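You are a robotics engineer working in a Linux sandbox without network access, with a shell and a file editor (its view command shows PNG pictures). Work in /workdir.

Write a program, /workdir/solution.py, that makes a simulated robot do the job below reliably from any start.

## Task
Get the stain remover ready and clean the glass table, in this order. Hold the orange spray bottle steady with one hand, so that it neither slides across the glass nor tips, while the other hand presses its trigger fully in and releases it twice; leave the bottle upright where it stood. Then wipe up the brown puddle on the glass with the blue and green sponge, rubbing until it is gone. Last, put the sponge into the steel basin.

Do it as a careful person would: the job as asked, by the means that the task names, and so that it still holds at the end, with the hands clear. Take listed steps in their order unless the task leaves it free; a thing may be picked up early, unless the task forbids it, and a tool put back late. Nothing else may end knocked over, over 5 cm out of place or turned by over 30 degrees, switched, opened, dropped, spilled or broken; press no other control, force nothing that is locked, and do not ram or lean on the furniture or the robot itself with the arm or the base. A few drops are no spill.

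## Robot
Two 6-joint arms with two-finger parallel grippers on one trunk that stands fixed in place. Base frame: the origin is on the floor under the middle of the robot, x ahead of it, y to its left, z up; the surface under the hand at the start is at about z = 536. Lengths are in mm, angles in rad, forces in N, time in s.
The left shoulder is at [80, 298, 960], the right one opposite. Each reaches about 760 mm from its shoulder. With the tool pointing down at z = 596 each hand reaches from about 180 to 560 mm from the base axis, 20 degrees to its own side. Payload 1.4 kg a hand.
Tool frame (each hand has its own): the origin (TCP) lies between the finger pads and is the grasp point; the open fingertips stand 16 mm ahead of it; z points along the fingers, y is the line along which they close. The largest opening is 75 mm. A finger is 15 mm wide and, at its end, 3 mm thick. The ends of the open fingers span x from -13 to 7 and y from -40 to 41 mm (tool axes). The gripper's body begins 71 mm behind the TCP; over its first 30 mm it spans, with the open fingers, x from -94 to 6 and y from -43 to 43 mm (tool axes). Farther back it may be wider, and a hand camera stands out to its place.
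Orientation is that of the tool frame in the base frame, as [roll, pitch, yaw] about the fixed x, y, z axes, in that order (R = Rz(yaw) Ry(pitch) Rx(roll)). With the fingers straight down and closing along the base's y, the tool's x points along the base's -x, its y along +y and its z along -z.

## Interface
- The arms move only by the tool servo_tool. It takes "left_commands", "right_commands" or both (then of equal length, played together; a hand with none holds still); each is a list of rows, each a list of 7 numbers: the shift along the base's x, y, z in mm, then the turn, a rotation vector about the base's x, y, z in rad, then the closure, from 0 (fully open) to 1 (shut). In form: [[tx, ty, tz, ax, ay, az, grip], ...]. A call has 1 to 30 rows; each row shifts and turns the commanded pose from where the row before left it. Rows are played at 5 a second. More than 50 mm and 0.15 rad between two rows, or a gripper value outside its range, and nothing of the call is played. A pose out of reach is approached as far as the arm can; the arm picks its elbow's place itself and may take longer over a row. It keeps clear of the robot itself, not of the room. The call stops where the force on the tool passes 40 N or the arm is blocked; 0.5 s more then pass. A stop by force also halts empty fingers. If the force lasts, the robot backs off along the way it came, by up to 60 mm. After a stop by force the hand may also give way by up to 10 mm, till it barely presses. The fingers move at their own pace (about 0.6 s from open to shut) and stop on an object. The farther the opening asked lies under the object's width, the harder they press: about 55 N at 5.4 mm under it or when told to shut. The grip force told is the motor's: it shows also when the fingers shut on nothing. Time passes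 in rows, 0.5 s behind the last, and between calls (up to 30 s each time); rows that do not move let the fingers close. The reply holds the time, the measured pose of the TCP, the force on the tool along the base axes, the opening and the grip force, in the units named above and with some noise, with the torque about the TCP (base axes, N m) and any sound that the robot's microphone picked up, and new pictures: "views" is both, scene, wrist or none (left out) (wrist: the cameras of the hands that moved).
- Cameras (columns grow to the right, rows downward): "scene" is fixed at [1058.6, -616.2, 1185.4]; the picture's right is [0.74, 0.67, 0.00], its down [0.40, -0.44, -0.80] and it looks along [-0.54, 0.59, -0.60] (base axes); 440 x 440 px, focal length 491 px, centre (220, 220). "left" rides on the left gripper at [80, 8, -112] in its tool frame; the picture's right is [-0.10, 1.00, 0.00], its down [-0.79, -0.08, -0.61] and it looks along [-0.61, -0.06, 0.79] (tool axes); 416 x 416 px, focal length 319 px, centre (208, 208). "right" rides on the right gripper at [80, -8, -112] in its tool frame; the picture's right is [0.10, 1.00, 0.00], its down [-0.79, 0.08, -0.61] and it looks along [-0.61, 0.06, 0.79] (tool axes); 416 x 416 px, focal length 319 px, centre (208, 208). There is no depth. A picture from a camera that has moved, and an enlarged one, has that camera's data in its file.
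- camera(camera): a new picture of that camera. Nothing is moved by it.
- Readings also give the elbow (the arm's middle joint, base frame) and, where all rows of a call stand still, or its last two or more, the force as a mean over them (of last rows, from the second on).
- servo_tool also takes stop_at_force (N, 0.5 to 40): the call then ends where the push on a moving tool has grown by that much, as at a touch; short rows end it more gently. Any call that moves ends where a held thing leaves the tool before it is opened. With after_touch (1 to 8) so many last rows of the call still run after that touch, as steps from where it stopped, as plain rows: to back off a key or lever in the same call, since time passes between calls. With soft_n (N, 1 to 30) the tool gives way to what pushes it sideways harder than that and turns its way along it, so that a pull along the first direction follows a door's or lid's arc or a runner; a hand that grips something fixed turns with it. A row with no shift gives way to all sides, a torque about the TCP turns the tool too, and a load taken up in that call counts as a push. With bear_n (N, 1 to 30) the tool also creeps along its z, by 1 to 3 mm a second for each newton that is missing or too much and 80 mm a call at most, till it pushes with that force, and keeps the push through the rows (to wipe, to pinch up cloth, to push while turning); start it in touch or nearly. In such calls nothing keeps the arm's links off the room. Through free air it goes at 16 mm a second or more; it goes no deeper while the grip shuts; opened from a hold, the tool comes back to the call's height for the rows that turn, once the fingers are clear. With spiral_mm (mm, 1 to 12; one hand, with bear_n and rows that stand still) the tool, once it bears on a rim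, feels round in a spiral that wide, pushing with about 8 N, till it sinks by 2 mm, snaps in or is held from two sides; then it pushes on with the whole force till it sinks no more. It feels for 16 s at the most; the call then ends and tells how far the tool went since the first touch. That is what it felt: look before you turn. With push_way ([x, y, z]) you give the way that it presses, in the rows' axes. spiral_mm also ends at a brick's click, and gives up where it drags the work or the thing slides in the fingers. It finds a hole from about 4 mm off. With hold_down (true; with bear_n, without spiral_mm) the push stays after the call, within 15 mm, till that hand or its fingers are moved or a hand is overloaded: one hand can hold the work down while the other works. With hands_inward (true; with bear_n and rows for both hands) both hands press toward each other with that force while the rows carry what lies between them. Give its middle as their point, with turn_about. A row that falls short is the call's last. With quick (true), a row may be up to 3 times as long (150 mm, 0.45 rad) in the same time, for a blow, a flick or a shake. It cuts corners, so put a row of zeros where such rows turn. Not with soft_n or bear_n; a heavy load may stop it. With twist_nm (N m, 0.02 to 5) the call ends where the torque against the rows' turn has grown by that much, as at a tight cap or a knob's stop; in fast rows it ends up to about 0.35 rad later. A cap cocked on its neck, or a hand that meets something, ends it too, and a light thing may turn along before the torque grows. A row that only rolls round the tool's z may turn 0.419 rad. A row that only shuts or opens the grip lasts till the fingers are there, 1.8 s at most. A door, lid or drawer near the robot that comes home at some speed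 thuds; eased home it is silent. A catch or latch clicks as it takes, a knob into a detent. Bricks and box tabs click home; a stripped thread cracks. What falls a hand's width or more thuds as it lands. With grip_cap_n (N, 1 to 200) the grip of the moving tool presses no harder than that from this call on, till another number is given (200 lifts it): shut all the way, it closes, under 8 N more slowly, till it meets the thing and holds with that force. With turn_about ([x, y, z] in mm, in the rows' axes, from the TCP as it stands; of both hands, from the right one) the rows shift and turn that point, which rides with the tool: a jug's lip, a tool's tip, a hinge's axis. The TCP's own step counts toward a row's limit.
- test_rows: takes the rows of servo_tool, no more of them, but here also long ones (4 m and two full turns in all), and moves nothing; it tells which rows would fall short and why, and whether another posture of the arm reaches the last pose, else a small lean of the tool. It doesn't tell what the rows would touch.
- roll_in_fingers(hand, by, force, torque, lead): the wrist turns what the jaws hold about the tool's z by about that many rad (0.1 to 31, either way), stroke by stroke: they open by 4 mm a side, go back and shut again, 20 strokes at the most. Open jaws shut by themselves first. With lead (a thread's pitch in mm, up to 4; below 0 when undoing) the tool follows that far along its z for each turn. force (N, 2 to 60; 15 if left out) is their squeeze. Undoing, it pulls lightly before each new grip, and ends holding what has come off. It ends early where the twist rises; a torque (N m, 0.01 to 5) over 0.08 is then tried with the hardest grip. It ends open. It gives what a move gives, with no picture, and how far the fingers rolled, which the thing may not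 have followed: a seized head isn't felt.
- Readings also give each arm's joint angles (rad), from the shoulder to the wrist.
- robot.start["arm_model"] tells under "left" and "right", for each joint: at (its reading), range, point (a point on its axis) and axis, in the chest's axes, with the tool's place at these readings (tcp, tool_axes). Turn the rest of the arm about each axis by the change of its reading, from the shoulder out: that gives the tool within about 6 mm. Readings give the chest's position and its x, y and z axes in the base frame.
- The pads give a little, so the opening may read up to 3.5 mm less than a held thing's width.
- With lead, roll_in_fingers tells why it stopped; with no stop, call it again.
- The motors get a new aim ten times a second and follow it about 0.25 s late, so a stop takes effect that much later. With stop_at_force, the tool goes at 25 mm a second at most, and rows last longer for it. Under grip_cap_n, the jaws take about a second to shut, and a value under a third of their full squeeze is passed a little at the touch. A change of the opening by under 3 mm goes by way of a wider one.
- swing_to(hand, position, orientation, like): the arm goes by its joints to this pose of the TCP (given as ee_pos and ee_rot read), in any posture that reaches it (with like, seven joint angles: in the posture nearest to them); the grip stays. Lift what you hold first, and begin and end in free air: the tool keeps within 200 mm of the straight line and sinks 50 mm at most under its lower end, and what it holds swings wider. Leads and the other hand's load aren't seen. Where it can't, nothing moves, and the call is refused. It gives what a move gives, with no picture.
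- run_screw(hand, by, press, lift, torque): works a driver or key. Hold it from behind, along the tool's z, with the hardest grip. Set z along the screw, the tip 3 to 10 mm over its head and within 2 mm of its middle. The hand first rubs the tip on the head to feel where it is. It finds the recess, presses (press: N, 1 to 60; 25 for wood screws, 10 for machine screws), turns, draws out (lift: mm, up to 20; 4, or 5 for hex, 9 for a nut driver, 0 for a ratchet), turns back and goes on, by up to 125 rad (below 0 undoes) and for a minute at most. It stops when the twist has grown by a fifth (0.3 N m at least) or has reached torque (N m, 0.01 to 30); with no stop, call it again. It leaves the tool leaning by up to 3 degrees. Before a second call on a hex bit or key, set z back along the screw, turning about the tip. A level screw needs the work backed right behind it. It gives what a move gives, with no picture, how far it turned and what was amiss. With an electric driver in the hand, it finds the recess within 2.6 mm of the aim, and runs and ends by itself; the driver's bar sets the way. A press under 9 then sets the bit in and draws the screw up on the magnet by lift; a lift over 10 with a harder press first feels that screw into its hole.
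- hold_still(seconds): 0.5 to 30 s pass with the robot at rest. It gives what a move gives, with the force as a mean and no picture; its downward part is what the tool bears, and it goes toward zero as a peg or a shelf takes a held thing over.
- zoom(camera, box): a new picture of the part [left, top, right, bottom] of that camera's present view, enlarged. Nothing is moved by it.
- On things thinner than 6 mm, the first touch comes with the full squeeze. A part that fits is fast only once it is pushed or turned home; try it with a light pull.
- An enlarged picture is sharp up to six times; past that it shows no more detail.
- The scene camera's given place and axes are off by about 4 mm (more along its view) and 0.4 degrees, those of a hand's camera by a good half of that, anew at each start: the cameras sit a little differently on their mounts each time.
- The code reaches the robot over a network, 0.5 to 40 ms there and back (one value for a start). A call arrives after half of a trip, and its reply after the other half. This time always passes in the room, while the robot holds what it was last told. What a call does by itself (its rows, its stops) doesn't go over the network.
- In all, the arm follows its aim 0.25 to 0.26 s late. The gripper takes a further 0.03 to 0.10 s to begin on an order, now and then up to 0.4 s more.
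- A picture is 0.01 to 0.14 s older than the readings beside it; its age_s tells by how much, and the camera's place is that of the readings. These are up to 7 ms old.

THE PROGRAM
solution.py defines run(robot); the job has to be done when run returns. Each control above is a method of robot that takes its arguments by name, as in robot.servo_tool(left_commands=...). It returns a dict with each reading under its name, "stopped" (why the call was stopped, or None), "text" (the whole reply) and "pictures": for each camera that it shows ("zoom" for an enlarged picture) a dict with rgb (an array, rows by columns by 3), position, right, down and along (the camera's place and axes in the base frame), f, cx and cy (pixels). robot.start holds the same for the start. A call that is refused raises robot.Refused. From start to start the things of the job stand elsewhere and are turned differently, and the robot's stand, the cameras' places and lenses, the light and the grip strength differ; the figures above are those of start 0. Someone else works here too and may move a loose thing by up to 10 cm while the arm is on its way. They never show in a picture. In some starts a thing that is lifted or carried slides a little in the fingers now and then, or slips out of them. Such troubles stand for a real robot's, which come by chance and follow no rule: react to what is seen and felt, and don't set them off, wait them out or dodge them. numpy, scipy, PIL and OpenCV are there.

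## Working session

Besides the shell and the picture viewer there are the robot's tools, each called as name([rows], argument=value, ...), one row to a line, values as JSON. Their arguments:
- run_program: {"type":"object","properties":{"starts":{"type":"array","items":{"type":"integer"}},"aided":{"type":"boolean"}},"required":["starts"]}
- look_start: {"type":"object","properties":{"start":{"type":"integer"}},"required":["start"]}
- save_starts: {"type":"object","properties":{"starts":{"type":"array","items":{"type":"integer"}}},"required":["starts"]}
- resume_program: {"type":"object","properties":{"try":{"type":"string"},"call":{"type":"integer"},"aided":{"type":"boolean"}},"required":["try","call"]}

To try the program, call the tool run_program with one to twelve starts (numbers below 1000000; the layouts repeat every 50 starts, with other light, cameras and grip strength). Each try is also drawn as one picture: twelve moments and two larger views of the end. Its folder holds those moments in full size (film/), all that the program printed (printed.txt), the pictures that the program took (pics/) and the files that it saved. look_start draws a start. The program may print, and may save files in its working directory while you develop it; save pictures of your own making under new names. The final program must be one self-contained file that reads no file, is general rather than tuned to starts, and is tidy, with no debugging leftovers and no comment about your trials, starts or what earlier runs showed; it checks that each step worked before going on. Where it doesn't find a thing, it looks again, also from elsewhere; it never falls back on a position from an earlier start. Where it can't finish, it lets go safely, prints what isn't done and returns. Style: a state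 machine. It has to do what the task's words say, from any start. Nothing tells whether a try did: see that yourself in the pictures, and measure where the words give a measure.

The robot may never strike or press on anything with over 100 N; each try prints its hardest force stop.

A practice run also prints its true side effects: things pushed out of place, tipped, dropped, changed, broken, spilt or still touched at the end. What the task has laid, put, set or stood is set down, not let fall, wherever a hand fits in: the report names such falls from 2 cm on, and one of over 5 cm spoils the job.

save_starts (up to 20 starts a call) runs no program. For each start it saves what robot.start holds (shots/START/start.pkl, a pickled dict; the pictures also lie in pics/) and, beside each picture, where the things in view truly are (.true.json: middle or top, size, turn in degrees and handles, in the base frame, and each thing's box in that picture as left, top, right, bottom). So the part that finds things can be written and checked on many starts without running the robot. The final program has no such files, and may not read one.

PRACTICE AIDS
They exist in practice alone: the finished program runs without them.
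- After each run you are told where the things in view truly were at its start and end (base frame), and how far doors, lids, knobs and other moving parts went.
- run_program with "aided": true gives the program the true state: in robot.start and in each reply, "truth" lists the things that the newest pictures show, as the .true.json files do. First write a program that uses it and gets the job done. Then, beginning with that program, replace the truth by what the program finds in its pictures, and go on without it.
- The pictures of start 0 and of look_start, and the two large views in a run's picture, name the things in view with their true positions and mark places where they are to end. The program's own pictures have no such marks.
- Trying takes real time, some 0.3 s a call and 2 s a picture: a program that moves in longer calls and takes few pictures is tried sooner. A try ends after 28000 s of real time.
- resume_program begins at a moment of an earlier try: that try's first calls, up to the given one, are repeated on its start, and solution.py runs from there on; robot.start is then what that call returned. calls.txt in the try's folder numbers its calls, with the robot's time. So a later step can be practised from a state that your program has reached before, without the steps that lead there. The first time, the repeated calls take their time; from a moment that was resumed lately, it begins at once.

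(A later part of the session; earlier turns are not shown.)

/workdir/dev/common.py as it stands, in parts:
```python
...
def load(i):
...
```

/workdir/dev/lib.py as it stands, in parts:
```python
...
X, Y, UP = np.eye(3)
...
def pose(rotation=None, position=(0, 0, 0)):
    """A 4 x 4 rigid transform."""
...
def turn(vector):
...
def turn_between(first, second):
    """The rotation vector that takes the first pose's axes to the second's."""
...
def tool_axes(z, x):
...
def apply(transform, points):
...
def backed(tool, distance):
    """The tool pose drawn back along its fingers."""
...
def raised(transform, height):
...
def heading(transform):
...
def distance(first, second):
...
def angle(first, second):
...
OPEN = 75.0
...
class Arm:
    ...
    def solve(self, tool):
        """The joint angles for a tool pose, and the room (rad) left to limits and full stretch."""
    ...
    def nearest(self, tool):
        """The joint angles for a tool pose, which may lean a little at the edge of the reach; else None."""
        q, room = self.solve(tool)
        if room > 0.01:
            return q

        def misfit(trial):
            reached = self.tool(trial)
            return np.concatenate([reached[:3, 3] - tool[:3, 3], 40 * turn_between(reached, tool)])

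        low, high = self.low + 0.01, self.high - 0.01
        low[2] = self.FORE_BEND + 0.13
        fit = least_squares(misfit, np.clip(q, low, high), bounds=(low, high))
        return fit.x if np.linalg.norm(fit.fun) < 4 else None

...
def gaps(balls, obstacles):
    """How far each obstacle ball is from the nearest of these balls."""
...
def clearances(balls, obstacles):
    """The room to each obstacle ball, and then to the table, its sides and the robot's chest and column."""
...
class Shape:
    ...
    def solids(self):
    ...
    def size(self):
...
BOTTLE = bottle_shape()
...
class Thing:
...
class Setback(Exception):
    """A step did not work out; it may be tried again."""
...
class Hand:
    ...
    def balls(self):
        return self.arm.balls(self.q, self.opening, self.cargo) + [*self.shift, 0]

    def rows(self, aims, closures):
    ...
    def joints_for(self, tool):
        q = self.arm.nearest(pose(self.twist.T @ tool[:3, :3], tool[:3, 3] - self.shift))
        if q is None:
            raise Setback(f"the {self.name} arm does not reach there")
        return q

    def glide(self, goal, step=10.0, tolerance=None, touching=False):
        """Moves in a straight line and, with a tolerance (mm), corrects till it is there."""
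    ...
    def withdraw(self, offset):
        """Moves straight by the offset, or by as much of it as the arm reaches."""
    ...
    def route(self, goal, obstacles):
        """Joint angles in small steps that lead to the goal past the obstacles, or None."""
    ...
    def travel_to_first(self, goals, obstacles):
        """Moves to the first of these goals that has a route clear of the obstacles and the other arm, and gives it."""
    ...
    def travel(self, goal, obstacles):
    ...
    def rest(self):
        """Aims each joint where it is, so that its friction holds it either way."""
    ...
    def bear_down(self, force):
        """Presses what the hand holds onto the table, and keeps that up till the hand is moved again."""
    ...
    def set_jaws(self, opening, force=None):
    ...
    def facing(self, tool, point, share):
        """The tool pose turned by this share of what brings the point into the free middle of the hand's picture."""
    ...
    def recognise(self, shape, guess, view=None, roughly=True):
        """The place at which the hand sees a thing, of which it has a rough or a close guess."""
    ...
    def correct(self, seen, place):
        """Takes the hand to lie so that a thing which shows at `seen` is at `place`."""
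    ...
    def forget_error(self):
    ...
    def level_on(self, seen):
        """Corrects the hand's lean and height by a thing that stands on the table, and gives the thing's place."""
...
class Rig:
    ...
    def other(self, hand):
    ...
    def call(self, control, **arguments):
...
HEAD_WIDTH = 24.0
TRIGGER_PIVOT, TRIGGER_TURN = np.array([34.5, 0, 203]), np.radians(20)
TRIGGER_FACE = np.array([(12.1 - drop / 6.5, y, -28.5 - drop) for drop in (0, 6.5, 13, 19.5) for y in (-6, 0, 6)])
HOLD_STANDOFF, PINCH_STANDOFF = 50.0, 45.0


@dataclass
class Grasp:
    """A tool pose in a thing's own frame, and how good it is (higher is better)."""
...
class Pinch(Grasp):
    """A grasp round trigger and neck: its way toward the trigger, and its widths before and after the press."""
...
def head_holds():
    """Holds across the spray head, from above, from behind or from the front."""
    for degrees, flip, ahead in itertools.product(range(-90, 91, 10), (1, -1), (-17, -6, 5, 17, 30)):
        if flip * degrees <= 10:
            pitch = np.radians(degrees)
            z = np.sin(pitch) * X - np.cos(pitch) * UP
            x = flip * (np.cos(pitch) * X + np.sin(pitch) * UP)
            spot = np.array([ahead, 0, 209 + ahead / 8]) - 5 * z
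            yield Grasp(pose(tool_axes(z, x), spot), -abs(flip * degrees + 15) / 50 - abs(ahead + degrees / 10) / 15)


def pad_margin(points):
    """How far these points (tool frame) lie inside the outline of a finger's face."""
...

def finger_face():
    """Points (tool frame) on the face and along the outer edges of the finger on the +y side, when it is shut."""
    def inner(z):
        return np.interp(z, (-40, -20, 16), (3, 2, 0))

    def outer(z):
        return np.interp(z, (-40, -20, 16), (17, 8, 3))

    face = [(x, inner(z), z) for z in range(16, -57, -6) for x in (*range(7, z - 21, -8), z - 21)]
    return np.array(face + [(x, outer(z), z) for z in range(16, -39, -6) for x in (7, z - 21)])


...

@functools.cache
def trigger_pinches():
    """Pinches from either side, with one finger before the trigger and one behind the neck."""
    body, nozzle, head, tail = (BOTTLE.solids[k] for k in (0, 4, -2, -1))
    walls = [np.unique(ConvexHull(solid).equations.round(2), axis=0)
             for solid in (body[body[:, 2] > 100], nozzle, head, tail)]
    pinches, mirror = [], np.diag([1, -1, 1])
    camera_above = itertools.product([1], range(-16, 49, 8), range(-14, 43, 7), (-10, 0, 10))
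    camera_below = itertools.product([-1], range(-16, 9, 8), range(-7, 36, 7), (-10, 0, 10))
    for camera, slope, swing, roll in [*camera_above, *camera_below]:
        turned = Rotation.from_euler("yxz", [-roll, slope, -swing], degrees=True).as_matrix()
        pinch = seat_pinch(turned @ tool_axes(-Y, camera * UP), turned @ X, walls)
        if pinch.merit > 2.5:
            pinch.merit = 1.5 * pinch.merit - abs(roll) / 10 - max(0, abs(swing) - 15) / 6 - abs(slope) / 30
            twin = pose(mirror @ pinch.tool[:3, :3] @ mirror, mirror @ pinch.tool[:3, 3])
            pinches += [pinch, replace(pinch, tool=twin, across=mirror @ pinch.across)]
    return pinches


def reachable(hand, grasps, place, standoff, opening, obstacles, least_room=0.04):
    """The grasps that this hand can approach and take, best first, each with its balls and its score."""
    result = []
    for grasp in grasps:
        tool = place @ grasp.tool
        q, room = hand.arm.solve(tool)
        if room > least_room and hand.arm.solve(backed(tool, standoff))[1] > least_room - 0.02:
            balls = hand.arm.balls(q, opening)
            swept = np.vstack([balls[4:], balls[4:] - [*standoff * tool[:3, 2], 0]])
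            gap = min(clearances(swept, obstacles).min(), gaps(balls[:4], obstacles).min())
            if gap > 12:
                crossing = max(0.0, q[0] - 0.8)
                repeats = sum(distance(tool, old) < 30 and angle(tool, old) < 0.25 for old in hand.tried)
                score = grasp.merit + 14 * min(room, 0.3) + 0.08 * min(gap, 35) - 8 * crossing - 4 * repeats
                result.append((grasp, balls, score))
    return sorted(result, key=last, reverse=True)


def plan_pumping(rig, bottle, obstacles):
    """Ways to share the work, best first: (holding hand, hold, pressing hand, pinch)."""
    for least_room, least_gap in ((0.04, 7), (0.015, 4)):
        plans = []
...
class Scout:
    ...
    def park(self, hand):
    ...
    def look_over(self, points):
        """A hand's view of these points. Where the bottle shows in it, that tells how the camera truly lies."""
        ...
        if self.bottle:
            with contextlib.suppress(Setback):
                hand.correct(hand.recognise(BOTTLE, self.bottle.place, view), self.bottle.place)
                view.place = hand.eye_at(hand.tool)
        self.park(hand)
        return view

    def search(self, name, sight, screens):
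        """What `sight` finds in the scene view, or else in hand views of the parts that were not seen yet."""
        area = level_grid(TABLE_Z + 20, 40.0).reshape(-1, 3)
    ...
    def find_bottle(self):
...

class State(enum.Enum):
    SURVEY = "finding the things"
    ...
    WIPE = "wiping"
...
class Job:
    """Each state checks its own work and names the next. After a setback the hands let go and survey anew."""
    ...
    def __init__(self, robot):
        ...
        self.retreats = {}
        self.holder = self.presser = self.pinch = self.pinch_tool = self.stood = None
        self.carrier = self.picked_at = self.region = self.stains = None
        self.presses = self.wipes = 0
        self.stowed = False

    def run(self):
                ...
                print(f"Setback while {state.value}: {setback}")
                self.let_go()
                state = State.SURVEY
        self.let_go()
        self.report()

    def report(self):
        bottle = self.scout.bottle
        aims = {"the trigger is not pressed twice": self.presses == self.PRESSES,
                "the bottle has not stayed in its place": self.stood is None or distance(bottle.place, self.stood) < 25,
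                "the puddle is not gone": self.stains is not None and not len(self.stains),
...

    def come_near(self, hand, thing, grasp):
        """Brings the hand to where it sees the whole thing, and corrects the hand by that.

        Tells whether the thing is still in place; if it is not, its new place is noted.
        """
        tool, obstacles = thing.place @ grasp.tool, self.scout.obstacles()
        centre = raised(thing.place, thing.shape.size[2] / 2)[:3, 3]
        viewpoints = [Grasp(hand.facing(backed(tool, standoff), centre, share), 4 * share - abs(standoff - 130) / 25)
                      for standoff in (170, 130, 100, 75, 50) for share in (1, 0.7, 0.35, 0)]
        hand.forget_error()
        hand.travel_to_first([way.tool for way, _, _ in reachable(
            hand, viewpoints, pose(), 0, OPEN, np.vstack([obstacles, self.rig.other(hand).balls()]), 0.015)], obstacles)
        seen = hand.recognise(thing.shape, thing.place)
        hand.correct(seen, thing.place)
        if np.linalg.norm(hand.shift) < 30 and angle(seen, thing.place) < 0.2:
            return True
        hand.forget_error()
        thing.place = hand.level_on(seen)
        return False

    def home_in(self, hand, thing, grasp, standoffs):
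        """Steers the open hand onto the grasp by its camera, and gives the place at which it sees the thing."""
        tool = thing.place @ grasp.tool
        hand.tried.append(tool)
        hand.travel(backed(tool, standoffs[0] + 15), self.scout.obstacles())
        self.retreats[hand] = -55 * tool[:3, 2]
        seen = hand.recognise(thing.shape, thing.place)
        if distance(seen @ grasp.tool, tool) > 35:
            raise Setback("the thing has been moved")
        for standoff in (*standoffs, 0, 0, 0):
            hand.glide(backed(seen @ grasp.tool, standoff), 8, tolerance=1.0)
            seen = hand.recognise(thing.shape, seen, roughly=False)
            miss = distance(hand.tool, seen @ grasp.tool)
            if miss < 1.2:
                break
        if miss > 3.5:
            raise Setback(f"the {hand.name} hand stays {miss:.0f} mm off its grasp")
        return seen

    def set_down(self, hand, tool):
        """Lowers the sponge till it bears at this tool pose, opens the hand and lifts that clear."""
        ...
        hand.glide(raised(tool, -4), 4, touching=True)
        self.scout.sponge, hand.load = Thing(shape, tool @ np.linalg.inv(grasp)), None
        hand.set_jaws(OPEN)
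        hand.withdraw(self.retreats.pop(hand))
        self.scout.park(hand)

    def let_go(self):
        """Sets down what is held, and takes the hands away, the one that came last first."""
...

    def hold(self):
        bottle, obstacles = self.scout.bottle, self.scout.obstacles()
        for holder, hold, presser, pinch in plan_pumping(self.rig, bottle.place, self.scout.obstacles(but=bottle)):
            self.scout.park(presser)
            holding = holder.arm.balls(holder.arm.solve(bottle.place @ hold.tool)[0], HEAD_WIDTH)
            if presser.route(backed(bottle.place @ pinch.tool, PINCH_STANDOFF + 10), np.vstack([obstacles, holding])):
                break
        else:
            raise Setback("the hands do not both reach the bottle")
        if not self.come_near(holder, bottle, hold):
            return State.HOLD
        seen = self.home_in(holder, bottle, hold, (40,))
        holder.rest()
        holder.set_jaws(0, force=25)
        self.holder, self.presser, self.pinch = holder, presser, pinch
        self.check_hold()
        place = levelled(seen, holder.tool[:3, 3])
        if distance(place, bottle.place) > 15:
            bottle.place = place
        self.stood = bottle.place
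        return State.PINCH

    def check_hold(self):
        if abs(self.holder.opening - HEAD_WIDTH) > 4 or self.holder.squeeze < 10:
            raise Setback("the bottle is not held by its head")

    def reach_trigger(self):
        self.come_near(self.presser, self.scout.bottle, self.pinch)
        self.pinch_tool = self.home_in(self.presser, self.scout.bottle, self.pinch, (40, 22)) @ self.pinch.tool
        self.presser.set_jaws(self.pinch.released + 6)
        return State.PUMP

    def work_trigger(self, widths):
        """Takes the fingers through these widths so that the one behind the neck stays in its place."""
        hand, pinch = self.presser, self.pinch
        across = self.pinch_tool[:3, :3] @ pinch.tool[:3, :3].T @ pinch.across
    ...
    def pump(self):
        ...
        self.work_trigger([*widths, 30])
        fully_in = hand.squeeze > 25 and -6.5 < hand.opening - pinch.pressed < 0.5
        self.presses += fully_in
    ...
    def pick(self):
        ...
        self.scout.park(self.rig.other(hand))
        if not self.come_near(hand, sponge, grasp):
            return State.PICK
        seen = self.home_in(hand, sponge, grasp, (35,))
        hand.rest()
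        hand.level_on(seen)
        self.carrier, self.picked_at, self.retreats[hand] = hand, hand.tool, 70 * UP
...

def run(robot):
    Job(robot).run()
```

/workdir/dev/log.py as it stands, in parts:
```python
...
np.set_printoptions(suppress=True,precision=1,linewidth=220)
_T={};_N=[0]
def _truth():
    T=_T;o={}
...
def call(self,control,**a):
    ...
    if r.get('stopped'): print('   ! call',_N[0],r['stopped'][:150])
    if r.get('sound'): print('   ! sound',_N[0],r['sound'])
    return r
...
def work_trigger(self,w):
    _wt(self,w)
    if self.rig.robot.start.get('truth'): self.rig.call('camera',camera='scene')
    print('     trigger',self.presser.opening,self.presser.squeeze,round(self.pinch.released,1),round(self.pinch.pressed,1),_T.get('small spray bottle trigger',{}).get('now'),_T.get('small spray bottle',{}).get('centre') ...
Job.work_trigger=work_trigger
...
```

```bash
cd /workdir; python3 - <<'E'
p='src/60_grasps.py';s=open(p).read()
a=s.index('def finger_face():')
s=s[:a]+'''@functools.cache
def finger_face():
    """Points (tool frame) on the face and along the outer edges of the finger on the +y side, when it is shut."""
    def inner(z):
        return np.interp(z, (-40, -20, 16), (3, 2, 0))

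    def outer(z):
        return np.interp(z, (-40, -20, 16), (17, 8, 3))

    face = [(x, inner(z), z) for z in range(16, -57, -6) for x in (*range(7, z - 21, -8), z - 21)]
    return np.array(face + [(x, outer(z), z) for z in range(16, -39, -6) for x in (7, z - 21)])


@functools.cache
def bottle_walls():
    """The planes that bound shoulder, nozzle, head and tail, which a pinch must not touch."""
    body, nozzle, head, tail = (BOTTLE.solids[k] for k in (0, 4, -2, -1))
    return [np.unique(ConvexHull(solid).equations.round(2), axis=0)
            for solid in (body[body[:, 2] > 100], nozzle, head, tail)]


def pinch_axes(camera, slope, swing, roll):
    """The axes of a hand that comes from the bottle's left, and the way from its rear finger to its front one."""
    turned = Rotation.from_euler("yxz", [-roll, slope, -swing], degrees=True).as_matrix()
    return turned @ tool_axes(-Y, camera * UP), turned @ X


@functools.cache
def seat_pinch(camera, slope, swing, roll):
    """Where fingers that lie so cover trigger and neck and have the most room to the rest; None if there is little."""
    axes, across = pinch_axes(camera, slope, swing, roll)
    spots = np.array([height * UP - depth * axes[:, 2] for height in range(141, 169, 2) for depth in range(-10, 13, 2)])
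    back = -across * (1, 1, 0) / np.hypot(*across[:2])
    neck = np.array([back * (16.4 if z > 161 else 13.5) + z * UP for z in range(142, 180, 4)])

    def touch(points, way, middle=slice(None)):
        margins = pad_margin((points - spots[:, None]) @ axes)
        covered = margins >= np.minimum(-3, margins.max(1, keepdims=True))
        return margins[:, middle].max(1), np.where(covered, (points - spots[:, None]) @ way, -np.inf).max(1)

    def room(middle, opening):
        points = middle + np.vstack([finger_face() * (1, s, 1) + s * opening / 2 * Y for s in (-1, 1)]) @ axes.T
        return min((points @ wall[:, :3].T + wall[:, 3]).max(1).min() for wall in bottle_walls())

    ridge = TRIGGER_FACE[:, 1] == 0
    on_neck, rears = touch(neck, -across)
    on_trigger, fronts = touch(TRIGGER_PIVOT + TRIGGER_FACE, across, ridge)
    on_pressed, presseds = touch(TRIGGER_PIVOT + TRIGGER_FACE @ turn(TRIGGER_TURN * Y).T, across, ridge)
    covers = np.minimum(np.min([on_neck - 1, on_trigger, on_pressed], 0), AMPLE_MARGIN)
    best, pinch = LEAST_MARGIN, None
    for margin, spot, rear, front, pressed in zip(covers, spots, rears, fronts, presseds):
        for reach, opening in ((pressed, pressed + rear), (front, front + rear), (front, OPEN)):
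            if margin > best:
                margin = min(margin, room(spot + (reach - rear) / 2 * across, opening))
        if margin > best:
            merit = -35 / margin - abs(roll) / 12 - max(0, abs(swing) - 15) / 5 - abs(slope) / 30
            best, pinch = margin, Pinch(pose(axes, spot + (front - rear) / 2 * across), merit,
                                        across, front + rear, pressed + rear)
    return pinch


def trigger_pinches(hand, bottle):
    """Pinches from either side that the hand may reach, with one finger before the trigger and one behind the neck."""
    swings, rolls = range(-21, 43, 7), range(-20, 21, 10)
    camera_above = itertools.product([1], range(-16, 57, 8), swings, rolls)
    camera_below = itertools.product([-1], range(-16, 21, 4), swings, rolls)
    for lie, mirror in itertools.product([*camera_above, *camera_below], (np.eye(3), np.diag([1, -1, 1]))):
        axes = mirror @ pinch_axes(*lie)[0] @ mirror
        pinch = hand.room(bottle @ pose(axes, (14, 0, 157))) > -0.05 and seat_pinch(*lie)
        if pinch:
            yield replace(pinch, tool=pose(axes, mirror @ pinch.tool[:3, 3]), across=mirror @ pinch.across)


def reachable(hand, grasps, place, standoff, opening, obstacles, least_room=0.04, least_gap=12):
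    """The grasps that this hand can approach and take, best first, each with its balls and its score."""
    result = []
    for grasp in grasps:
        tool = place @ grasp.tool
        room = hand.room(tool)
        if room > least_room and (outer_room := hand.room(backed(tool, standoff))) > -0.15:
            q = hand.arm.solve(tool)[0]
            balls = hand.arm.balls(q, opening)
            swept = np.vstack([balls[4:], balls[4:] - [*standoff * tool[:3, 2], 0]])
            gap = min(clearances(swept, obstacles).min(), gaps(balls[:4], obstacles).min())
            if gap > least_gap:
                crossing = max(0.0, q[0] - 0.8)
                repeats = sum(distance(tool, old) < 30 and angle(tool, old) < 0.25 for old in hand.tried)
                ease = 14 * min(room, 0.3) + 6 * min(outer_room, 0.05) - 30 / min(gap, 35)
                result.append((grasp, balls, grasp.merit + ease - 8 * crossing - 4 * repeats))
    return sorted(result, key=last, reverse=True)


def pinches_beside(presser, bottle, obstacles):
    return reachable(presser, trigger_pinches(presser, bottle), bottle, PINCH_STANDOFF, OPEN, obstacles, 0.015, 5)


def teamed(holding, pinches):
    """The pinches that keep clear of the holding arm's balls, each with its score beside them."""
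    spaced = ((pinch, score, gaps(holding, balls).min()) for pinch, balls, score in pinches)
    return [(pinch, score - 45 / min(gap, 22)) for pinch, score, gap in spaced if gap > 4]


def plan_pumping(rig, bottle, obstacles):
    """Ways to share the work, best first: (holding hand, hold, pressing hand, pinch)."""
    plans = []
    for holder in rig.hands:
        presser = rig.other(holder)
        holds = reachable(holder, head_holds(), bottle, HOLD_STANDOFF, HEAD_WIDTH, obstacles, 0.015)
        pinches = pinches_beside(presser, bottle, obstacles) if holds else []
        plans += [(holder, hold, presser, pinch, score + more)
                  for hold, balls, score in holds for pinch, more in teamed(balls, pinches)]
    return [plan[:-1] for plan in sorted(plans, key=last, reverse=True)]

'''
s=s.replace("HOLD_STANDOFF, PINCH_STANDOFF = 50.0, 45.0\n","HOLD_STANDOFF, PINCH_STANDOFF = 50.0, 45.0\nLEAST_MARGIN, AMPLE_MARGIN = 2.0, 7.5\n")
open(p,'w').write(s)

p='src/50_motion.py';s=open(p).read()
s=s.replace('''        return self.arm.balls(self.q, self.opening, self.cargo) + [*self.shift, 0]
''','''        return self.arm.balls(self.arm.solve(self.tool)[0], self.opening, self.cargo)

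    def as_read(self, tool):
        return pose(self.twist.T @ tool[:3, :3], tool[:3, 3] - self.shift)

    def room(self, tool):
        return self.arm.solve(self.as_read(tool))[1]
''')
s=s.replace("self.arm.nearest(pose(self.twist.T @ tool[:3, :3], tool[:3, 3] - self.shift))","self.arm.nearest(self.as_read(tool))")
open(p,'w').write(s)
p='src/20_arm.py';s=open(p).read()
s=s.replace("return fit.x if np.linalg.norm(fit.fun) < 4 else None","return fit.x if np.linalg.norm(fit.fun) < 10 else None")
open(p,'w').write(s)
E
cd dev; cat ../src/[0-9]* > lib.py; cat > tpump.py <<'E'
from common import *
import lib,sys,os
def desc(p):
    a=p.across*(1,-np.sign(p.tool[1,2]),1);z=p.tool[:3,2]*(1,-np.sign(p.tool[1,2]),1)
    M=np.column_stack([a,-z,np.cross(a,-z)]);r,sl,sw=Rotation.from_matrix(M).as_euler('yxz',degrees=True);r,sw=-r,-sw
    m=-35/(p.merit+abs(r)/12+max(0,abs(sw)-15)/5+abs(sl)/30)
    return f"({np.sign(p.tool[2,0]):+.0f},{sl:3.0f},{sw:3.0f},{r:3.0f}) m{m:4.1f}",m
def one(tag,rig,B,obs):
    t=time.time()
    pl=plan_pumping(rig,B,obs)
    row=f"{tag} {B[:2,3]} {np.degrees(heading(B)):4.0f}"
    if not pl: print(row,'NONE');return
    ho,h,pr,p=pl[0]
    qa,ra=ho.arm.solve(B@h.tool);qb,rb=pr.arm.solve(B@p.tool)
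    g=gaps(ho.arm.balls(qa,24),pr.arm.balls(qb)).min()
    ok=[x.arm.nearest(backed(B@y.tool,55)) is not None for x,y in((ho,h),(pr,p))]
    print(row,f"hold {ho.name[0]} pitch{np.degrees(np.arctan2(h.tool[0,2],-h.tool[2,2])):4.0f} x{h.tool[0,3]:4.0f} room{ra:.2f}/{ho.room(backed(B@h.tool,50)):.2f} | {desc(p)[0]} room{rb:.2f}/{pr.room(backed(B@p.tool,45)):.2f} gap{g:.0f} obs{clearances(pr.arm.balls(qb),obs).min():.0f} n{len(pl)} t{time.time()-t:.1f}",'' if all(ok) else ok,flush=True)
if __name__=='__main__':
  for i in range(30):
    rig,T=load(i);one(f'{i:2d}',rig,T['bottle'].place,np.vstack([T['basin'].balls,T['sponge'].balls]))
E
OMP_NUM_THREADS=1 python3 tpump.py
```

```text
 0 [567. 165.]    3 hold r pitch  80 x -22 room0.30/0.51 | (+1, 24, -7, 10) m 7.5 room0.25/0.21 gap24 obs44 n278 t4.8 
 1 [428. -12.]  -45 hold r pitch -10 x   6 room0.49/0.42 | (+1, 32,-14, 20) m 6.7 room0.31/0.25 gap23 obs46 n1786 t5.5 
 2 [594.  60.]   -4 hold r pitch  90 x -11 room0.40/0.27 | (+1, 24,-14, 20) m 6.4 room0.14/0.24 gap22 obs33 n293 t1.4 
 3 [471. -28.]  -11 hold r pitch  20 x  -8 room0.77/0.82 | (+1, 24, -0, 10) m 7.5 room0.31/0.30 gap21 obs47 n3623 t6.4 
 4 [542. -49.] -165 hold r pitch -20 x   7 room0.38/0.49 | (-1,  8,  7, -0) m 5.1 room0.31/0.20 gap24 obs59 n3201 t4.4 
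 5 [513. -39.]  129 hold r pitch -30 x   8 room0.21/0.15 | (-1,  4, 21,-10) m 7.5 room0.24/0.15 gap19 obs40 n4440 t1.7 
 6 [565.   5.]  -87 hold r pitch -60 x   9 room0.27/0.30 | (-1,  0, 14,-10) m 7.2 room0.34/0.25 gap18 obs22 n3234 t1.8 
 7 [513. -54.]   55 hold r pitch  60 x -10 room0.84/0.84 | (-1,  8, 21,-10) m 7.4 room0.19/0.05 gap16 obs54 n2826 t0.8 
 8 [579.   6.]   10 hold r pitch  40 x  -9 room0.55/0.82 | (-1,  0,  0, 10) m 5.4 room0.29/0.21 gap23 obs32 n1837 t1.2 
 9 [602.  46.] -125 hold r pitch -50 x   9 room0.45/0.79 | (-1,  8, 21,-10) m 7.4 room0.24/0.08 gap12 obs52 n984 t0.7 
10 [453.  27.]   42 hold r pitch  60 x -10 room0.65/0.60 | (-1, 12, 28,-10) m 5.1 room0.30/0.32 gap17 obs67 n2130 t1.0 
11 [496.  32.]  154 hold r pitch -40 x   8 room0.38/0.41 | (+1, 16, 14, -0) m 7.5 room0.16/0.10 gap28 obs38 n3686 t1.7 
12 [535.  32.]   69 hold r pitch  80 x -11 room0.45/0.37 | (-1, 12, 21,-10) m 6.0 room0.14/-0.01 gap15 obs64 n1219 t0.5 
13 [532. -88.]  147 hold r pitch -20 x   7 room0.42/0.44 | (-1,  4, 28,-10) m 7.5 room0.24/0.16 gap20 obs29 n2387 t1.6 
14 [628. -32.]  105 hold l pitch -60 x   9 room0.15/0.39 | (-1,  0, 14,-10) m 7.2 room0.27/0.11 gap18 obs28 n850 t1.5 
15 [369. -27.] -127 hold l pitch   0 x  -6 room0.43/0.43 | (+1, 32, 14,  0) m 7.5 room0.47/0.27 gap23 obs56 n5507 t1.6 
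16 [592.  36.]  -84 hold l pitch  60 x -10 room0.39/0.46 | (-1,  4, 14, -0) m 7.0 room0.22/0.04 gap20 obs47 n3670 t1.3 
17 [536.  -2.]   56 hold r pitch  60 x -10 room0.94/0.92 | (-1,  8, 21,-10) m 7.4 room0.19/0.06 gap16 obs54 n2387 t0.5 
18 [446. -31.] -102 hold r pitch   0 x   5 room0.36/0.30 | (+1, 32, 35, -0) m 7.5 room0.26/0.41 gap24 obs56 n1825 t1.1 
19 [ 479. -123.] -142 hold r pitch -20 x   7 room1.20/1.10 | (-1,  8, 14, -0) m 5.6 room0.20/0.03 gap21 obs57 n2320 t0.6 
20 [593. 172.] -103 hold r pitch -80 x  35 room0.26/0.59 | (-1, 12,  0, 10) m 3.4 room0.09/-0.07 gap6 obs77 n2 t0.5 
21 [ 403. -117.]  -28 hold r pitch  10 x   4 room1.00/0.86 | (+1, 24, -7, 10) m 7.5 room0.22/0.31 gap22 obs41 n3934 t1.1 
22 [567. 103.] -123 hold l pitch -30 x   8 room0.05/0.00 | (-1,  8, 28,-10) m 6.8 room0.37/0.44 gap17 obs28 n810 t1.1 
23 [517.  41.]   90 hold l pitch -20 x   7 room0.32/0.33 | (-1,  4, 14, -0) m 7.0 room0.28/0.20 gap23 obs41 n3554 t1.1 
24 [ 450. -126.]   99 hold l pitch -30 x   8 room0.32/0.47 | (+1, 16, 42, 10) m 7.5 room0.16/0.16 gap19 obs65 n1420 t1.1 
25 [636.  35.]  -49 hold l pitch  90 x -22 room0.20/0.04 | (-1, 20,  7, -0) m 3.3 room0.52/0.74 gap7 obs13 n51 t0.8 
26 [470. 156.]  -51 hold l pitch  10 x   4 room0.91/0.79 | (-1,  8, 14, -0) m 5.6 room0.26/0.09 gap22 obs54 n4783 t0.7 
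27 [400. -97.]  -68 hold r pitch  10 x -18 room0.79/0.64 | (+1, 48, -7, 10) m 5.7 room0.35/0.40 gap14 obs40 n64 t1.0 
28 [559. 188.]  126 hold l pitch -20 x   7 room0.59/0.65 | (-1,  4,  0, 10) m 5.0 room0.34/0.33 gap24 obs24 n845 t0.5 
29 [587. -36.]  153 hold r pitch -50 x   9 room0.38/0.50 | (-1,  4, 28,-10) m 7.5 room0.23/0.15 gap18 obs23 n718 t1.0 
```

```bash
cd /workdir; python3 - <<'E'
p='src/60_grasps.py';s=open(p).read()
s=s.replace("-35 / margin","-45 / margin").replace("(-17, -6, 5, 17, 30))","(-22, -14, -6, 5, 17, 28, 37))")
open(p,'w').write(s)
p='src/70_job.py';s=open(p).read()
a=s.index('    def come_near(');b=s.index('    def set_down(')
s=s[:a]+'''    def come_near(self, hand, thing, grasp):
        """Brings the hand to where it sees the whole thing, and corrects the hand by that."""
        tool, obstacles = thing.place @ grasp.tool, self.scout.obstacles()
        centre = raised(thing.place, thing.shape.size[2] / 2)[:3, 3]
        viewpoints = [Grasp(hand.facing(backed(tool, standoff), centre, share), 4 * share - abs(standoff - 130) / 25)
                      for standoff in (170, 130, 100, 75, 50) for share in (1, 0.7, 0.35, 0)]
        hand.forget_error()
        hand.travel_to_first([way.tool for way, _, _ in reachable(
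            hand, viewpoints, pose(), 0, OPEN, np.vstack([obstacles, self.rig.other(hand).balls()]), 0.015)], obstacles)
        hand.correct(hand.recognise(thing.shape, thing.place), thing.place)

    def has_moved(self, hand, thing):
        """Whether the hand's correction by this thing is more than an arm's error; its new place is then noted."""
        if distance(hand.tool, hand.reported) < 30 and angle(hand.tool, hand.reported) < 0.2:
            return False
        seen = hand.reported @ np.linalg.inv(hand.tool) @ thing.place
        hand.forget_error()
        thing.place = hand.level_on(seen)
        return True

    def home_in(self, hand, thing, grasp, standoffs, leeway):
        """Steers the open hand onto the grasp by its camera, and gives the place at which it sees the thing.

        The leeway tells how far off the hand may end along each of its axes.
        """
        tool = thing.place @ grasp.tool
        hand.tried.append(tool)
        hand.travel(backed(tool, standoffs[0] + 15), self.scout.obstacles())
        self.retreats[hand] = -55 * tool[:3, 2]
        seen = hand.recognise(thing.shape, thing.place)
        if distance(seen @ grasp.tool, tool) > 35:
            raise Setback("the thing has been moved")
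        for standoff, share in [*zip(standoffs, itertools.repeat(0)), (0, 0.5), (0, 0.65), (0, 0.8), (0, 1), (0, 1.3)]:
            hand.glide(backed(seen @ grasp.tool, standoff), 8, tolerance=1.0 + 0.02 * standoff)
            seen = hand.recognise(thing.shape, seen, roughly=False)
            miss = apply(np.linalg.inv(seen @ grasp.tool), hand.tool[:3, 3])
            if (np.abs(miss) < share * np.array(leeway)).all():
                return seen
        raise Setback(f"the {hand.name} hand stays {np.linalg.norm(miss):.0f} mm off its grasp")

'''+s[b:]
s=s.replace('''            with contextlib.suppress(Setback):
                hand.load = None
                if hand in self.retreats:
                    retreat = self.retreats.pop(hand)
                    hand.set_jaws(OPEN)
                    hand.withdraw(retreat)
                self.scout.park(hand)
''','''            with contextlib.suppress(Setback):
                self.back_off(hand)
                self.scout.park(hand)
''')
s=s.replace('''        self.scout.sponge, hand.load = Thing(shape, tool @ np.linalg.inv(grasp)), None
        hand.set_jaws(OPEN)
        hand.withdraw(self.retreats.pop(hand))
        self.scout.park(hand)
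''','''        self.scout.sponge = Thing(shape, tool @ np.linalg.inv(grasp))
        self.back_off(hand)
        self.scout.park(hand)

    def back_off(self, hand):
        """Opens the hand and draws it back from what it is at."""
        hand.load = None
        if hand in self.retreats:
            retreat = self.retreats.pop(hand)
            hand.rest()
            hand.set_jaws(OPEN)
            hand.withdraw(retreat)
''')
a=s.index('    def hold(self):');b=s.index('    def work_trigger')
s=s[:a]+'''    def hold(self):
        bottle, obstacles = self.scout.bottle, self.scout.obstacles()
        for holder, hold, presser, pinch in plan_pumping(self.rig, bottle.place, self.scout.obstacles(but=bottle))[:60]:
            self.scout.park(presser)
            holding = holder.arm.balls(holder.arm.solve(bottle.place @ hold.tool)[0], HEAD_WIDTH)
            if presser.route(backed(bottle.place @ pinch.tool, PINCH_STANDOFF + 10), np.vstack([obstacles, holding])):
                break
        else:
            raise Setback("the hands do not both reach the bottle")
        self.come_near(holder, bottle, hold)
        if self.has_moved(holder, bottle):
            return State.HOLD
        seen = self.home_in(holder, bottle, hold, (40,), leeway=(4, 2, 4))
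        holder.correct(seen, bottle.place)
        holder.rest()
        holder.set_jaws(0, force=25)
        self.holder, self.presser, self.pinch = holder, presser, pinch
        self.check_hold()
        if BEAR: holder.bear_down(BEAR)
        return State.PINCH

    def check_hold(self):
        if abs(self.holder.opening - HEAD_WIDTH) > 4 or self.holder.squeeze < 10:
            raise Setback("the bottle is not held by its head")

    def reach_trigger(self):
        hand, bottle = self.presser, self.scout.bottle
        self.come_near(hand, bottle, self.pinch)
        pinches = teamed(self.holder.balls(), pinches_beside(hand, bottle.place, self.scout.obstacles(but=bottle)))
        self.pinch = max(pinches, key=last, default=[self.pinch])[0]
        self.pinch_tool = self.home_in(hand, bottle, self.pinch, (40, 22), leeway=(2.6, 2.6, 2.6)) @ self.pinch.tool
        hand.set_jaws(self.pinch.released + 6)
        return State.PUMP

'''+s[b:]
s=s.replace("-6.5 < hand.opening - pinch.pressed < 0.5","-9 < hand.opening - pinch.pressed < 2.8")
s=s.replace('''        self.let_go()
        self.scout.find_bottle()
        return State.FIND_PUDDLE
''','''        self.back_off(self.presser)
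        self.scout.park(self.presser)
        self.back_off(self.holder)
        stood = self.scout.bottle.place
        seen = self.holder.recognise(BOTTLE, stood)
        self.bottle_stayed = distance(seen, stood) < 15 and angle(seen, stood) < 0.2
        self.scout.park(self.holder)
        return State.FIND_PUDDLE if self.bottle_stayed else State.SURVEY
''')
s=s.replace('''        if not self.come_near(hand, sponge, grasp):
            return State.PICK
        seen = self.home_in(hand, sponge, grasp, (35,))
''','''        self.come_near(hand, sponge, grasp)
        if self.has_moved(hand, sponge):
            return State.PICK
        seen = self.home_in(hand, sponge, grasp, (35,), leeway=(7, 4, 3.5))
''')
s=s.replace("self.pinch = self.pinch_tool = self.stood = None","self.pinch = self.pinch_tool = None")
s=s.replace("        self.stowed = False\n","        self.bottle_stayed, self.stowed = True, False\n")
s=s.replace("        bottle = self.scout.bottle\n        aims =","        aims =").replace("self.stood is None or distance(bottle.place, self.stood) < 25","self.bottle_stayed")
s=s.replace("class State(enum.Enum):","BEAR = 10\n\n\nclass State(enum.Enum):")
open(p,'w').write(s)

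p='dev/log.py';s=open(p).read()
s=s.replace("_T={};_N=[0]\n","""_T={};_N=[0];_TRACK=[False];_print=print;_LOG=[]
def print(*a,**k):
    with open('log.txt','a') as f: _print(*a,file=f)
    if not str(a[0]).startswith((' ','[')): _print(*a)
""")
s=s.replace("    if r.get('sound')","""    for l in r['text'].split('\\n'):
        if 'short' in l or (a.get('bear_n') and not re.match(r'(left|right)_|chest|time|\\w+ joints',l)): print('   ! text',_N[0],control,l[:220])
    if _TRACK[0] and control=='servo_tool' and self.robot.start.get('truth'):
        h=self.left if 'left_commands' in a else self.right
        if _TRACK[0](h):
            for t in self.robot.camera(camera=h.name).get('truth') or []: _T[t['name']]=t
            b=_T['small spray bottle'];n=h.name
            print(f"       ~{_N[0]} {n} rows{len(a[n+'_commands'])} B{b['centre']} {b['yaw']} {b['tilt']} trig{_T.get('small spray bottle trigger',{}).get('now')} open{h.opening} {h.squeeze} L{r['left_ee_pos']} {r['left_contact_force']} R{r['right_ee_pos']} {r['right_contact_force']}")
    if r.get('sound')""")
s=s.replace("    if self.rig.robot.start.get('truth'): self.rig.call('camera',camera='scene')\n","    if self.rig.robot.start.get('truth') and not _TRACK[0]: self.rig.call('camera',camera='scene')\n")
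s+='''
def _desc(p):
    a=p.across*(1,-np.sign(p.tool[1,2]),1);z=p.tool[:3,2]*(1,-np.sign(p.tool[1,2]),1)
    M=np.column_stack([a,-z,np.cross(a,-z)]);r,sl,sw=Rotation.from_matrix(M).as_euler('yxz',degrees=True);r,sw=-r,-sw
    m=-45/(p.merit+abs(r)/12+max(0,abs(sw)-15)/5+abs(sl)/30)
    return f"({np.sign(p.tool[2,0]):+.0f},{sl:3.0f},{sw:3.0f},{r:3.0f}) m{m:4.1f}"
_hi=Job.home_in
def home_in(self,hand,thing,grasp,*a,**k):
    T=thing.place@grasp.tool
    print('     home',hand.name,grasp.tool[:3,3],'z',grasp.tool[:3,2].round(2).tolist(),_desc(grasp) if isinstance(grasp,Pinch) else '',f"room{hand.room(T):.2f} gap{gaps(hand.arm.balls(hand.arm.solve(T)[0]),self.rig.other(hand).balls()).min():.0f}")
    seen=_hi(self,hand,thing,grasp,*a,**k)
    print('     miss',apply(np.linalg.inv(seen@grasp.tool),hand.tool[:3,3]),np.degrees(turn_between(seen@grasp.tool,hand.tool)))
    return seen
Job.home_in=home_in
'''
open(p,'w').write(s)
open('dev/exp_pump2.py','w').write('''

def run(robot):
    j=Job(robot)
    _TRACK[0]=lambda h: h in j.retreats and (h.opening<70 or j.presses>0) or (j.presses==2 and h.opening>70 and distance(h.tool,j.scout.bottle.place)<300)
    j.find_puddle=lambda: State.DONE
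    j.MOST_VISITS=4
    j.run()
''')
E
sed -i 's/-35\/(p.merit/-45\/(p.merit/' dev/tpump.py; ./build.sh src/[0-9]* dev/log.py dev/exp_pump2.py; cd dev; cat ../src/[0-9]* > lib.py; OMP_NUM_THREADS=1 python3 tpump.py | egrep "^( 4| 8|10|12|20|22|25|27|28)"
```

```text
 4 [542. -49.] -165 hold l pitch -50 x   9 room0.40/0.55 | (+1, 24,  7, 10) m 7.5 room0.26/0.17 gap20 obs43 n4539 t3.6 
 8 [579.   6.]   10 hold r pitch  40 x  -9 room0.55/0.82 | (-1,  0,  7, -0) m 7.0 room0.16/0.07 gap22 obs18 n2584 t1.2 
10 [453.  27.]   42 hold r pitch  50 x -10 room1.01/0.85 | (-1,  8, 28,-10) m 6.8 room0.14/0.13 gap19 obs54 n2973 t1.1 
12 [535.  32.]   69 hold r pitch  60 x -10 room0.82/0.77 | (-1,  8, 21,-10) m 7.4 room0.04/-0.12 gap16 obs54 n1685 t0.5 
20 [593. 172.] -103 hold r pitch -80 x  42 room0.31/0.58 | (-1, 12,  0, 10) m 3.4 room0.09/-0.07 gap7 obs77 n13 t0.5 
22 [567. 103.] -123 hold l pitch -30 x   8 room0.05/0.00 | (-1,  8, 28,-10) m 6.8 room0.37/0.44 gap17 obs28 n1122 t1.1 
25 [636.  35.]  -49 hold l pitch  90 x -27 room0.18/0.02 | (-1, 20,  7, -0) m 3.3 room0.52/0.74 gap10 obs13 n81 t0.8 
27 [400. -97.]  -68 hold r pitch  10 x -15 room0.79/0.64 | (+1, 48, -7, 10) m 5.7 room0.35/0.40 gap13 obs40 n98 t1.0 
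28 [559. 188.]  126 hold l pitch -20 x   7 room0.59/0.65 | (-1,  4,  0, 10) m 5.0 room0.34/0.33 gap24 obs24 n1194 t0.6 
```

run_program(starts=[1,5,20,25], aided=true)

```text
start 1: the program ran to its end; ended at 101 s after 28 calls; force stops 0; side effects: sponge was laid on the spill, not wiped over it; picture: runs/025_start1/film.png
truly, at the start (base frame, mm): small spray bottle middle [434.0, -18.0, 648.0], turned 135.0 degrees; small spray bottle trigger middle [456.0, -40.0, 716.0], turned to -0.0 degrees (shut 0.0, open 20.0); sponge middle [524.0, 149.0, 552.0]; steel basin middle [487.0, -317.0, 575.0], turned -162.0 degrees
truly, at the end (base frame, mm): small spray bottle middle [434.0, -18.0, 648.0], turned 135.0 degrees; small spray bottle trigger middle [456.0, -40.0, 716.0], turned to -0.0 degrees (shut 0.0, open 20.0); sponge middle [524.0, 149.0, 552.0]; steel basin middle [487.0, -317.0, 575.0], turned -162.0 degrees
truly, parts that move: small spray bottle trigger turns from 0 (shut) to 20 (open) degrees: -0 at the start, -0 to -0 on the way, -0 at the end
Setback while taking hold of the bottle: the hands do not both reach the bottle
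Setback while taking hold of the bottle: the hands do not both reach the bottle
Setback while taking hold of the bottle: the hands do not both reach the bottle
Setback while taking hold of the bottle: the hands do not both reach the bottle
Not done: the trigger is not pressed twice; the puddle is not gone; the sponge is not in the basin.

start 5: the program ran to its end; ended at 101 s after 28 calls; force stops 0; side effects: sponge was laid on the spill, not wiped over it; picture: runs/025_start5/film.png
truly, at the start (base frame, mm): small spray bottle middle [508.0, -33.0, 648.0], turned -51.0 degrees; small spray bottle trigger middle [489.0, -9.0, 716.0], turned to -0.0 degrees (shut 0.0, open 20.0); sponge middle [537.0, 186.0, 552.0]; steel basin middle [678.0, -243.0, 575.0], turned 69.0 degrees
truly, at the end (base frame, mm): small spray bottle middle [508.0, -33.0, 648.0], turned -51.0 degrees; small spray bottle trigger middle [489.0, -9.0, 716.0], turned to -0.0 degrees (shut 0.0, open 20.0); sponge middle [537.0, 186.0, 552.0]; steel basin middle [678.0, -243.0, 575.0], turned 69.0 degrees
truly, parts that move: small spray bottle trigger turns from 0 (shut) to 20 (open) degrees: -0 at the start, -0 to -0 on the way, -0 at the end
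Setback while taking hold of the bottle: the hands do not both reach the bottle
Setback while taking hold of the bottle: the hands do not both reach the bottle
Setback while taking hold of the bottle: the hands do not both reach the bottle
Setback while taking hold of the bottle: the hands do not both reach the bottle
Not done: the trigger is not pressed twice; the puddle is not gone; the sponge is not in the basin.

start 20: the program ran to its end; ended at 85 s after 80 calls; force stops 0; side effects: sponge was laid on the spill, not wiped over it; picture: runs/025_start20/film.png
truly, at the start (base frame, mm): small spray bottle middle [591.0, 164.0, 648.0], turned 77.0 degrees; small spray bottle trigger middle [584.0, 135.0, 716.0], turned to -0.0 degrees (shut 0.0, open 20.0); sponge middle [546.0, 410.0, 552.0]; steel basin middle [518.0, -265.0, 575.0], turned 160.0 degrees
truly, at the end (base frame, mm): small spray bottle middle [615.0, 187.0, 648.0], turned 79.0 degrees; small spray bottle trigger middle [610.0, 157.0, 716.0], turned to -0.0 degrees (shut 0.0, open 20.0); sponge middle [546.0, 410.0, 552.0]; steel basin middle [518.0, -265.0, 575.0], turned 160.0 degrees
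truly, parts that move: small spray bottle trigger turns from 0 (shut) to 20 (open) degrees: -0 at the start, -0 to 20 on the way, -0 at the end
Not done: the bottle has not stayed in its place; the puddle is not gone; the sponge is not in the basin.

start 25: the program ran to its end; ended at 90 s after 87 calls; force stops 0; side effects: sponge was laid on the spill, not wiped over it; picture: runs/025_start25/film.png
truly, at the start (base frame, mm): small spray bottle middle [641.0, 29.0, 648.0], turned 131.0 degrees; small spray bottle trigger middle [660.0, 6.0, 716.0], turned to -0.0 degrees (shut 0.0, open 20.0); sponge middle [572.0, 240.0, 552.0]; steel basin middle [526.0, -212.0, 575.0], turned 99.0 degrees
truly, at the end (base frame, mm): small spray bottle middle [653.0, 21.0, 648.0], turned 126.0 degrees; small spray bottle trigger middle [671.0, -4.0, 716.0], turned to -0.0 degrees (shut 0.0, open 20.0); sponge middle [572.0, 240.0, 552.0]; steel basin middle [526.0, -212.0, 575.0], turned 99.0 degrees
truly, parts that move: small spray bottle trigger turns from 0 (shut) to 20 (open) degrees: -0 at the start, -0 to 20 on the way, -0 at the end
Setback while letting go of the bottle: the left arm fell short
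Not done: the puddle is not gone; the sponge is not in the basin.
```

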